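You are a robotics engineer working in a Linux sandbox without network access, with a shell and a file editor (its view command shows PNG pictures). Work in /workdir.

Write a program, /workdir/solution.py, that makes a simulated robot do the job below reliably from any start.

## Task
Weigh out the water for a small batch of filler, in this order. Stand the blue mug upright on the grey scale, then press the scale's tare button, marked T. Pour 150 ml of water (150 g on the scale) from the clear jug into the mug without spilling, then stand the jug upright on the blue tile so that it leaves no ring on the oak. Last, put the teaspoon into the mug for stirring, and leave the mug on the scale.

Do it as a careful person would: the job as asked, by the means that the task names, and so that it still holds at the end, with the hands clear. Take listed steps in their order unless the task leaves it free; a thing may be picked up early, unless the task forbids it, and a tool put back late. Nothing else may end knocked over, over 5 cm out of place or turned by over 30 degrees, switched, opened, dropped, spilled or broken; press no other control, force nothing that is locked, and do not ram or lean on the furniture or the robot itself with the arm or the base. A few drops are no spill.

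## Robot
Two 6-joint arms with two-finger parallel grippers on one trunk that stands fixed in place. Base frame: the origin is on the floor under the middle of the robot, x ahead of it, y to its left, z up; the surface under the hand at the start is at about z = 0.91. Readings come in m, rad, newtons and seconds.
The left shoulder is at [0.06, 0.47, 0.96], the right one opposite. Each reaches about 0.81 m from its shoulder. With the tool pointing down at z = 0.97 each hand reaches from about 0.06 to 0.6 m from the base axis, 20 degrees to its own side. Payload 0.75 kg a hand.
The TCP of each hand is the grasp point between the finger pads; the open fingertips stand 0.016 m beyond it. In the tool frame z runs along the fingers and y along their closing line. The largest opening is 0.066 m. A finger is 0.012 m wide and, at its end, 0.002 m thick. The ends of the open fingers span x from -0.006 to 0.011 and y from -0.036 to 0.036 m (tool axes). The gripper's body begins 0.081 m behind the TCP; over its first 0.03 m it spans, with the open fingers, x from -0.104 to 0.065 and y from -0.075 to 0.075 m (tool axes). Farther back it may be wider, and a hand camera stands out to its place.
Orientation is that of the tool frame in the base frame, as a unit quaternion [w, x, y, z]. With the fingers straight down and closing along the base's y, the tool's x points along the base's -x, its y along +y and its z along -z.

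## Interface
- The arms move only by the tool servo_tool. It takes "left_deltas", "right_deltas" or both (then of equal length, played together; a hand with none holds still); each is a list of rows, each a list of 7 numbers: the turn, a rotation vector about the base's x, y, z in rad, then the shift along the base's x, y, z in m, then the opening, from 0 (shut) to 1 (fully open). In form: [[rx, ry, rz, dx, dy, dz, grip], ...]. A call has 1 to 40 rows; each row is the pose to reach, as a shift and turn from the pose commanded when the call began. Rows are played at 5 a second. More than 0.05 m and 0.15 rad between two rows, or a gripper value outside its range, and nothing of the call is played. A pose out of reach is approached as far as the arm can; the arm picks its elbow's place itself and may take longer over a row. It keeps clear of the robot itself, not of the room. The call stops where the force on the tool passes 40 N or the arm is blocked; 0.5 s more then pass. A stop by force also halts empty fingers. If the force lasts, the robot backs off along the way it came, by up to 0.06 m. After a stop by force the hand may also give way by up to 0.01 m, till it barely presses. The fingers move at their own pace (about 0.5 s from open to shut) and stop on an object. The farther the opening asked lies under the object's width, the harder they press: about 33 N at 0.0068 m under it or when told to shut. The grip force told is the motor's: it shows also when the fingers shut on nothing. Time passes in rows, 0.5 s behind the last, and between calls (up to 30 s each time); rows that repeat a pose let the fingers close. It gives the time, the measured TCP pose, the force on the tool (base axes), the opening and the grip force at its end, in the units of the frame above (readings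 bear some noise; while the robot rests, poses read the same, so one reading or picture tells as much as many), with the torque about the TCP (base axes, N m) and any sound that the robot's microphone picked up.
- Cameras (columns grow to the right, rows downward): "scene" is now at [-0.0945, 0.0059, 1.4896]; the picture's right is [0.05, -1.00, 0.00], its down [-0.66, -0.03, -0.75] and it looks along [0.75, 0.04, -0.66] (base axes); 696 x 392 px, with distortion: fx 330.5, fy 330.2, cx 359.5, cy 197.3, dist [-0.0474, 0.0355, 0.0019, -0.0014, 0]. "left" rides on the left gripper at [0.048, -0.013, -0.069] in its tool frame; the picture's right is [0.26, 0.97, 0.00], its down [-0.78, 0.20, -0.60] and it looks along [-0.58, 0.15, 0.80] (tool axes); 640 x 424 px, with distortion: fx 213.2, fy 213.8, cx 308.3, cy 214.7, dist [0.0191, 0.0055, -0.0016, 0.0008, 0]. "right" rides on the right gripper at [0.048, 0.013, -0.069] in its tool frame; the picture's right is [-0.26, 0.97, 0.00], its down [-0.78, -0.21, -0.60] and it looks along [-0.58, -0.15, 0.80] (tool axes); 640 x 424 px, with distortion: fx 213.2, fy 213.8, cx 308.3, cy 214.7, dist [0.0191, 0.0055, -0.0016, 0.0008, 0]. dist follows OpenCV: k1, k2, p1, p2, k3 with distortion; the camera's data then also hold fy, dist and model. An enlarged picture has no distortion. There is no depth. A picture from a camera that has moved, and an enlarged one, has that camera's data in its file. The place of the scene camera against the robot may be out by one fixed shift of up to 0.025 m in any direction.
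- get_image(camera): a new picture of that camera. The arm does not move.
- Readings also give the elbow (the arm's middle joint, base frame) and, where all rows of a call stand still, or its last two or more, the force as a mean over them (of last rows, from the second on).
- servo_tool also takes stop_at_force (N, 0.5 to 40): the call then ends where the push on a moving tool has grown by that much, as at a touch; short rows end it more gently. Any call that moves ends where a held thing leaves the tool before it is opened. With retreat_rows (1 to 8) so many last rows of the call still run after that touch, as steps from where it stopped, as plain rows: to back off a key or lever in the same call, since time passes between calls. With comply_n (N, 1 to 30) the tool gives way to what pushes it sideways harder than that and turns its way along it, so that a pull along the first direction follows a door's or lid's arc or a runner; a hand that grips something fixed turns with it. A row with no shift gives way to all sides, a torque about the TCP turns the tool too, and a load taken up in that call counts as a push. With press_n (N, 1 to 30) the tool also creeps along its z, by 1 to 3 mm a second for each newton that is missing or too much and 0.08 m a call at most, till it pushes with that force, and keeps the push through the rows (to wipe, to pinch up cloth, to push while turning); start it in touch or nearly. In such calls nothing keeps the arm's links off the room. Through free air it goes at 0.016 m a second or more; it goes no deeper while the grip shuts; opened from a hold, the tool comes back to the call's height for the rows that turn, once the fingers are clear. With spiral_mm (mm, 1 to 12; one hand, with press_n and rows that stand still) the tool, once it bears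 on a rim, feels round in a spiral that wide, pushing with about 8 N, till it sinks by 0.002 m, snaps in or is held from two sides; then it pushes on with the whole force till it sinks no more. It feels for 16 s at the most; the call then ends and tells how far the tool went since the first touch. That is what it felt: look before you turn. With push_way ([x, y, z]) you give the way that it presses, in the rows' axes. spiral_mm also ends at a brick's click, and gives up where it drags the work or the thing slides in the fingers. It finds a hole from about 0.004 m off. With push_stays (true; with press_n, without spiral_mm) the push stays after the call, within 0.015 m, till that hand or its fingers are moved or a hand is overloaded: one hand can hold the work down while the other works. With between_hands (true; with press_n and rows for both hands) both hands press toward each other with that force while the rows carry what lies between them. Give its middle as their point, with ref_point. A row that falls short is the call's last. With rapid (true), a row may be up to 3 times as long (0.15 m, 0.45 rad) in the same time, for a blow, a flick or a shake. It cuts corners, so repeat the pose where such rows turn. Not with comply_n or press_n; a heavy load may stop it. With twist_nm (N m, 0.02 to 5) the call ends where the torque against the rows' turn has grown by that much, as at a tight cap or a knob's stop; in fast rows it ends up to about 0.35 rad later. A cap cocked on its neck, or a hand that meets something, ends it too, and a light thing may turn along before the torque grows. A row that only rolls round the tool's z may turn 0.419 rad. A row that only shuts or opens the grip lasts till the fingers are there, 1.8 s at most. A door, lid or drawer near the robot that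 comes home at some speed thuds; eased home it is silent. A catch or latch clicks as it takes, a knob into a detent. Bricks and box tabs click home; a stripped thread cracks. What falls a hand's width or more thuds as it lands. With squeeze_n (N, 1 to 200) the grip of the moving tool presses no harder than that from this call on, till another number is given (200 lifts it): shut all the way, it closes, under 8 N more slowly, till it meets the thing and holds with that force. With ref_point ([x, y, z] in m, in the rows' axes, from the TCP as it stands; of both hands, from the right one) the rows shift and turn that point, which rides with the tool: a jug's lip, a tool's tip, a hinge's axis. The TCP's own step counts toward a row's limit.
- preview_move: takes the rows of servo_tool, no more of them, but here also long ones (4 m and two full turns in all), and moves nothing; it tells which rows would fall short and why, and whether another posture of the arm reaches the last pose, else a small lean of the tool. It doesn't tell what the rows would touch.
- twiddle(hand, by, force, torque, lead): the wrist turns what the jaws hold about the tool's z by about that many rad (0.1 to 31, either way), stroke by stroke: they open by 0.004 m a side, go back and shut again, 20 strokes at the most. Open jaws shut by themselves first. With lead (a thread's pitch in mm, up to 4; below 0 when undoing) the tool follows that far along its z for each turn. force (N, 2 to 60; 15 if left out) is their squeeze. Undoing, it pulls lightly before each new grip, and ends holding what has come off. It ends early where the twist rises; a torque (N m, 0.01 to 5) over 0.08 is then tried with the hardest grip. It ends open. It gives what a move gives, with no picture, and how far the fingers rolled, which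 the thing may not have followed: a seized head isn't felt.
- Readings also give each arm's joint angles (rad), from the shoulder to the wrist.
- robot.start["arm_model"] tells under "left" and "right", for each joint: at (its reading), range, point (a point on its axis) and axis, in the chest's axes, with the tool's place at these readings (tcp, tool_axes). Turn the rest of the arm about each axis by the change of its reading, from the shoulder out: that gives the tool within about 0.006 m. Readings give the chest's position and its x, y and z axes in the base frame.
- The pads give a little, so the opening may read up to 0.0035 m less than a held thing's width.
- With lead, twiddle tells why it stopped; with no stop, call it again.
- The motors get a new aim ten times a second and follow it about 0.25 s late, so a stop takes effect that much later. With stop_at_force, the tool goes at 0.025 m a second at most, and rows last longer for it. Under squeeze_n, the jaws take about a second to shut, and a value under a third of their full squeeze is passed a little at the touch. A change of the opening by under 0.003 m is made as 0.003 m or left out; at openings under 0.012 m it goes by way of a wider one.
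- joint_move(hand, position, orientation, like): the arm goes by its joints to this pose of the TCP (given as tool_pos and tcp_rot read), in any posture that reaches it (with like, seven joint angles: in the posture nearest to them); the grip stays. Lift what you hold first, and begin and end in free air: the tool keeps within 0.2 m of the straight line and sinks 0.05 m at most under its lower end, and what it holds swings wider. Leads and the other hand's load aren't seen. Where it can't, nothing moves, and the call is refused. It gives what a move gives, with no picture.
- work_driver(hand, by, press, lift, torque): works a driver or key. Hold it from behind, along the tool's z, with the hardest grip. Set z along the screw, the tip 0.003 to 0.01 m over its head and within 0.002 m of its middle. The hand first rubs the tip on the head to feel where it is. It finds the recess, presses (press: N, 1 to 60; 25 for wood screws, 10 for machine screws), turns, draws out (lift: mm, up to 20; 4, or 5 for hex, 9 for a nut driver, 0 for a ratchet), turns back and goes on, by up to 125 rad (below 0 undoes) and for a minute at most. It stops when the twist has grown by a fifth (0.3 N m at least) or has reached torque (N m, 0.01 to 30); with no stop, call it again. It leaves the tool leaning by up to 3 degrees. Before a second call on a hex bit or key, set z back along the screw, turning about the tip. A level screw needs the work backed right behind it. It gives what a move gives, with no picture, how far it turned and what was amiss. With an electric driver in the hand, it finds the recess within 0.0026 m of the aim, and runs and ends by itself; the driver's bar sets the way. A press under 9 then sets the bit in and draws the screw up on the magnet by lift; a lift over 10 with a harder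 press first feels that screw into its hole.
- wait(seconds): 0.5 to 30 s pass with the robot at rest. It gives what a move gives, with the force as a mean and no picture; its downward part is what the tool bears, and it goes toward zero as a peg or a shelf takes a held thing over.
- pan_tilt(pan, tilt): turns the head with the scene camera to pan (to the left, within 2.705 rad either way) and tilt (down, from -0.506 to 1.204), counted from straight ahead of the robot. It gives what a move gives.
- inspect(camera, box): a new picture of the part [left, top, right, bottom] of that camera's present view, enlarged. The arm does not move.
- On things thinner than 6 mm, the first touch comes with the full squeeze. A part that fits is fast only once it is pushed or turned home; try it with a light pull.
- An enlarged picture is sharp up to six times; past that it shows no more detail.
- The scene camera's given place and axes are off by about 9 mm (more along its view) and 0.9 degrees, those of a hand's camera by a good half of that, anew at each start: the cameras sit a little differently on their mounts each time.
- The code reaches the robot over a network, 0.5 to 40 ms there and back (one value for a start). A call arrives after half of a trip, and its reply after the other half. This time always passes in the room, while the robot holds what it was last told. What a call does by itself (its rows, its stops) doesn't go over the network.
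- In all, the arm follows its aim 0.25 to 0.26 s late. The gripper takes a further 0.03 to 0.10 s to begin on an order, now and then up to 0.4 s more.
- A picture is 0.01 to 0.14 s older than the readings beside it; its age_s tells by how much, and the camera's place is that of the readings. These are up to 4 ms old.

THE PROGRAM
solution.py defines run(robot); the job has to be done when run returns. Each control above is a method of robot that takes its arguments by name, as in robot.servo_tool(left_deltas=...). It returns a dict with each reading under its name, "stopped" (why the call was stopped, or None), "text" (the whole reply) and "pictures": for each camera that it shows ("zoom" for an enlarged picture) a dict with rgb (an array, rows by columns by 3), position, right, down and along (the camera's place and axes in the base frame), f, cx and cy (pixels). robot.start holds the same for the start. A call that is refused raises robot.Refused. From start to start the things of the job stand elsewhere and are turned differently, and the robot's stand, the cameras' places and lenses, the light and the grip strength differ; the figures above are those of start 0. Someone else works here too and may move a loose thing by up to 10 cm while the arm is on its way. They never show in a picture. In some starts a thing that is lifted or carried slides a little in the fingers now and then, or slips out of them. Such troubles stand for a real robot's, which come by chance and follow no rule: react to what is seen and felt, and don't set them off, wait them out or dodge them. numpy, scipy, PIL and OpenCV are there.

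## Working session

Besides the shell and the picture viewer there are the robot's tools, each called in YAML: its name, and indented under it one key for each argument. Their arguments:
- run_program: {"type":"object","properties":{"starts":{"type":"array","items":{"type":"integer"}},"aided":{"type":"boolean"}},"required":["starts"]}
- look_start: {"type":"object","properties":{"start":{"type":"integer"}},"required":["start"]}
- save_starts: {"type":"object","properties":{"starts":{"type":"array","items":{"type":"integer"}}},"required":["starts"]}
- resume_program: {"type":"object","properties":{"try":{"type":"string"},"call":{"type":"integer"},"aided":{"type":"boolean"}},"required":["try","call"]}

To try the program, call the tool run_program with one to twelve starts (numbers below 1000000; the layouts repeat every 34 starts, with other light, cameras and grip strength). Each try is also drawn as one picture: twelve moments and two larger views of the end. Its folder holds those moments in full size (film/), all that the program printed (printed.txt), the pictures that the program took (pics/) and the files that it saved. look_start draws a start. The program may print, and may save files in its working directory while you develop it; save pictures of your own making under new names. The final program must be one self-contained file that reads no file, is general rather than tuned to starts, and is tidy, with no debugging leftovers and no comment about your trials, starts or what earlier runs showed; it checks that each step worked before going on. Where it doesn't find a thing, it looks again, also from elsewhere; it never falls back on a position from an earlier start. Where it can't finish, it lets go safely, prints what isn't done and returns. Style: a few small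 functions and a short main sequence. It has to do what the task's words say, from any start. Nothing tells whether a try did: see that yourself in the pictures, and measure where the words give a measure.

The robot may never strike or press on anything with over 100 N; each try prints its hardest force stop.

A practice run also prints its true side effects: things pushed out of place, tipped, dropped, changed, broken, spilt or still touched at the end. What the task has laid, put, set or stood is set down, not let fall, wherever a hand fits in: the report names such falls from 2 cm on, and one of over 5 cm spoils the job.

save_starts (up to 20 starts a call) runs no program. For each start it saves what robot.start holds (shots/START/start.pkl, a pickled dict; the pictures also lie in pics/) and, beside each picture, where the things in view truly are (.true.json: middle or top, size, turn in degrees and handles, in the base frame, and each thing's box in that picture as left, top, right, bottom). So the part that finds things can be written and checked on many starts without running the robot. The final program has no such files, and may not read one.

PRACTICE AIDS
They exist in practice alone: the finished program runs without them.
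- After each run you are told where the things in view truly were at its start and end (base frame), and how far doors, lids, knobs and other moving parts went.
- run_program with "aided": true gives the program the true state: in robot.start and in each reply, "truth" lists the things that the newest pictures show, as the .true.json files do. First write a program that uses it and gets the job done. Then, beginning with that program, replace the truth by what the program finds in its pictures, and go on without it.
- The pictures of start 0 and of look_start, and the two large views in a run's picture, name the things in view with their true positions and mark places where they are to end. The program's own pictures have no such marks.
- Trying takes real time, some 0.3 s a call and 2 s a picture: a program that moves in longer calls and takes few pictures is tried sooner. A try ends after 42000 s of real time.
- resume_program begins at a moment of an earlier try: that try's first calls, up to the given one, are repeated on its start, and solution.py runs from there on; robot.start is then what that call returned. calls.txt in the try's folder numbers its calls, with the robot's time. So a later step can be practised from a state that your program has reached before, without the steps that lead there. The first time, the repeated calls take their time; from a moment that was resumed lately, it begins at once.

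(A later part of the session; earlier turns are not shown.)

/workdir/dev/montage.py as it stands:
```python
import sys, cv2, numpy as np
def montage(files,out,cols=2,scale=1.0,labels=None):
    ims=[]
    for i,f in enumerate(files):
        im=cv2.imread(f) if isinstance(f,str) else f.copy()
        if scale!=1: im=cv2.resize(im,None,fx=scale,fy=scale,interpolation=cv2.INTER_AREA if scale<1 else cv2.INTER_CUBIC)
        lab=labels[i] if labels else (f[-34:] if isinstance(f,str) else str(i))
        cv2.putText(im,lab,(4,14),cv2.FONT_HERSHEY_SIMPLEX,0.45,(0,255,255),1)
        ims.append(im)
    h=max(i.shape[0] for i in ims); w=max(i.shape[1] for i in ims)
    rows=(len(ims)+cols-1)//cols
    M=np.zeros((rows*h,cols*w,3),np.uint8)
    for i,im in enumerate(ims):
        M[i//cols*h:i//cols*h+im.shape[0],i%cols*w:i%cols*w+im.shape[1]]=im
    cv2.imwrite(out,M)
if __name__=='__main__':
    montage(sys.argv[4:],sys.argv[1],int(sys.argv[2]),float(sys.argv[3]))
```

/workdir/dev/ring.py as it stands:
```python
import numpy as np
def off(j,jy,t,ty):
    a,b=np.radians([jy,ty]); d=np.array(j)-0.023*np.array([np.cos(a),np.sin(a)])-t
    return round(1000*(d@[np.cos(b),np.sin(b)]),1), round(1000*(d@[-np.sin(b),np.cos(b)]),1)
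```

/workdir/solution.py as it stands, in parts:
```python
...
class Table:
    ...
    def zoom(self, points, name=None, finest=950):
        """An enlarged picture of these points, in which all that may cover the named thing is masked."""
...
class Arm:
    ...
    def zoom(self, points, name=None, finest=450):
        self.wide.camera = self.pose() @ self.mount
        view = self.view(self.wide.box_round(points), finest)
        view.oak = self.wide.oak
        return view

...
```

View /workdir/dev/m1.png

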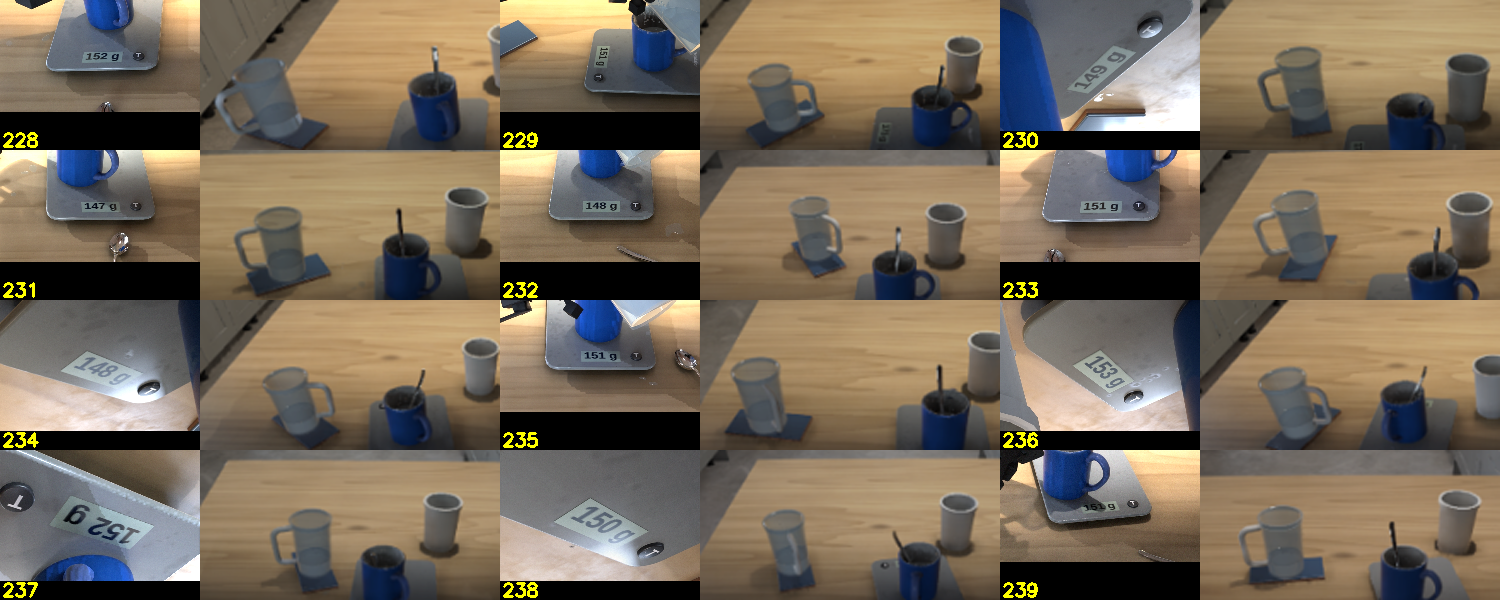

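```bash
cd /workdir; python - <<'EOF'
import sys,glob; sys.path.insert(0,'dev')
from ring import off
from montage import montage
R={228:([0.599,0.503],140,[0.615,0.49],70),229:([0.551,0.268],-94,[0.553,0.288],-47),230:([0.726,0.283],125,[0.739,0.265],-164),231:([0.668,0.205],109,[0.674,0.183],116),232:([0.717,0.21],-126,[0.729,0.228],-149),233:([0.707,0.353],120,[0.717,0.336],176),234:([0.525,0.363],-91,[0.526,0.382],51),235:([0.62,0.243],-147,[0.64,0.255],81),236:([0.539,0.371],-103,[0.55,0.388],161),237:([0.71,0.15],107,[0.718,0.132],-163),238:([0.609,0.219],-155,[0.629,0.229],17),239:([0.729,0.176],112,[0.739,0.156],-83)}
for s,r in R.items(): print(s,[float(k) for k in off(*r)])
import json
fs=[]
for s in R:
    d=f'runs/075_start{s}'; zs=sorted(glob.glob(d+'/pics/*zoom.png'),key=lambda p:int(p.split('/')[-1].split('_')[0]))
    last=max(int(p.split('/')[-1].split('_')[0]) for p in glob.glob(d+'/pics/*.png') if 'zoom' not in p and not p.split('/')[-1].startswith('000'))
    # the mug's zoom after the spoon was let go
    calls=[l.split()[-1] for l in open(d+'/calls.txt')]
    gi=[i for i,c in enumerate(calls) if c=='inspect']
    runs=[k for k in range(1,len(gi)) if gi[k]-gi[k-1]>6]
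    fs.append(zs[runs[-1]])
montage(fs,'dev/m1.png',4,0.62,[str(s) for s in R])
EOF
grep -nE "#|print\(|open\(|import |truth|start [0-9]|trial|debug|TODO" solution.py | cut -c1-140
```

```text
228 [-1.1, -2.1]
229 [-2.4, 1.7]
230 [0.0, 0.9]
231 [-0.4, -1.4]
232 [-1.6, 0.3]
233 [-1.7, 2.8]
234 [2.7, 3.0]
235 [0.4, 0.8]
236 [7.3, -3.2]
237 [2.4, 3.4]
238 [0.7, -0.5]
239 [1.1, -1.5]
7:import time
8:from collections import namedtuple
9:from contextlib import suppress
10:from functools import partial
11:from itertools import islice, product
13:import cv2
14:import numpy as np
15:from scipy.linalg import block_diag
16:from scipy.spatial.transform import Rotation
18:TARGET = 150  # grams of water
19:TILT_STEP = 0.026  # rad by which the jug is tilted between two readings
20:EBB = 11  # grams a second that go on flowing while the jug is held still
21:AFTERFLOW = 6.5  # grams that arrive while it is tipped back
48:# ------------------------------------------------------------------------------------- geometry
123:# --------------------------------------------------------------------------------------- shapes
124:# An edge is a row of point and tangent. Which edges show depends on the eye's place.
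221:# ------------------------------------------------------------------------------------- pictures
342:# -------------------------------------------------------------------------------------- the map
347:OVER_MUG = np.vstack([arc(0.04, 0.095, 16), arc(0.075, 0.155, 16)])  # where a spoon may stick out of it
401:        # Most of it may be hidden, so bare oak round a guess counts for nothing.
475:# The display's digits 0 to 9 and its g, as bitmaps of 26 rows by 16 columns.
522:        self.seen_closely = None  # the vessel whose handle a hand's camera has seen, and better than the head can
642:# ------------------------------------------------------------------------------------- the arms
643:# The joints are: turn and lean of the shoulder, bend of the elbow, and twist, bend and roll of the wrist.
649:# By how much the joints stick and droop (rad): a fixed part, and a part for each metre that the tool is out.
660:# Upright solids: middle along the thing's x, half length, half width, rounding, top.
1151:# ------------------------------------------------------------------------------------- planning
1152:# An option is a triple of margin (m of room and reach to spare), merit and plan.
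1170:# The tool's pose in the thing's frame, the opening to come with, and 1 to come in from above or 0 to come straight.
1177:        # With one finger through its handle, the full jug can't swing down.
1182:        # The fingers hold best where they cross the handle's upper corner.
1188:    # Only a flat hand reaches a far rim, and it can't dip in as deep.
1430:# ------------------------------------------------------------------------------------- handling
1530:        arm.track()  # one fit finds only part of a long slide
1645:# ---------------------------------------------------------------------------------------- steps
1740:        # The jug is nearly as wide as the tile; with each further try it may stand a little more off the middle.
1848:            print(f'Trying to {step.__doc__}: {trouble}.')
1863:        print('Not done:', '; '.join(step.__doc__ for step in steps))
1865:        print(f'Done, with {table.grams} g of water in the mug.')
```

View /workdir/dev/m1.png

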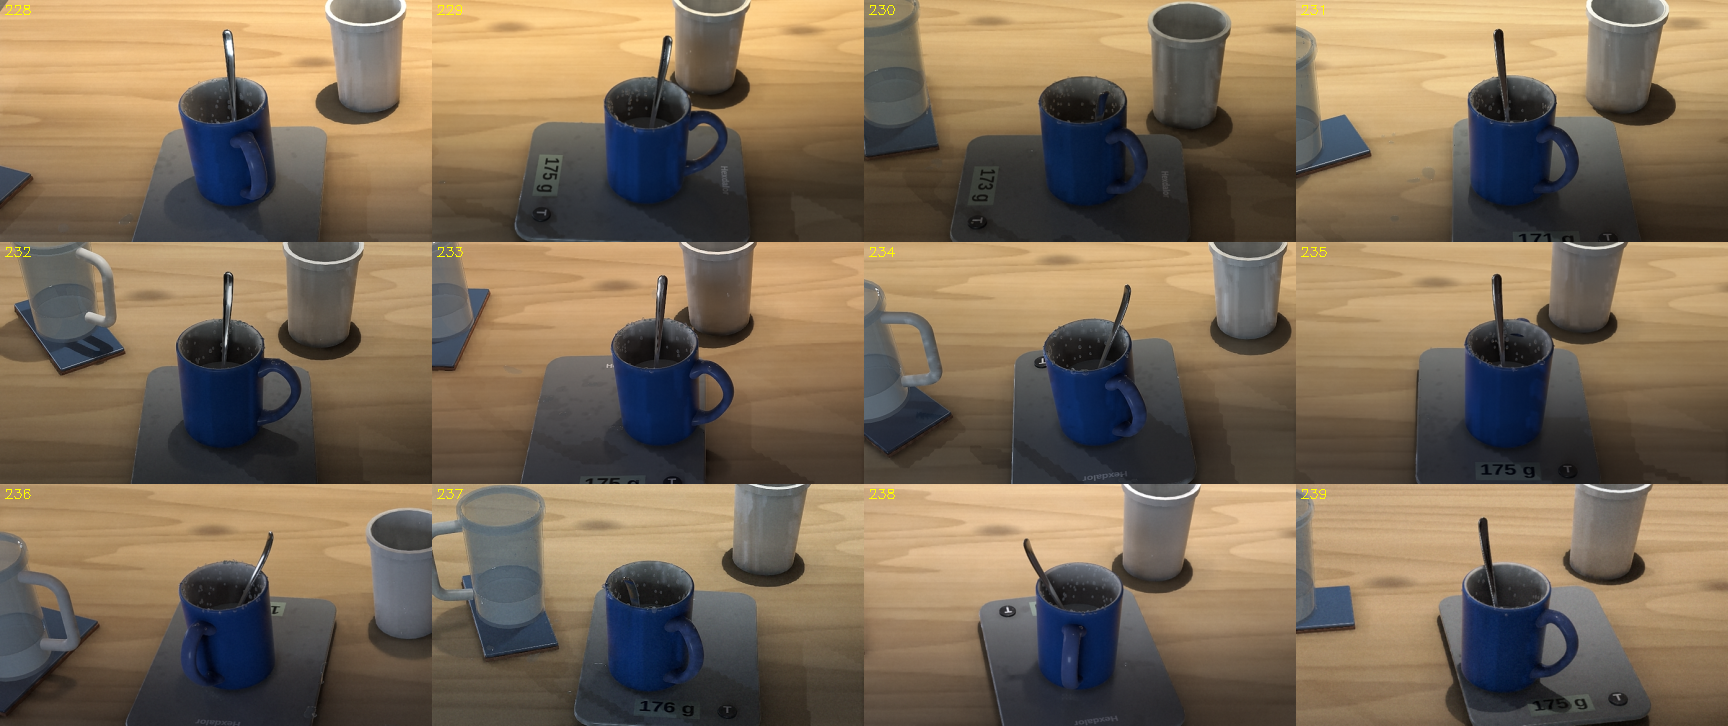

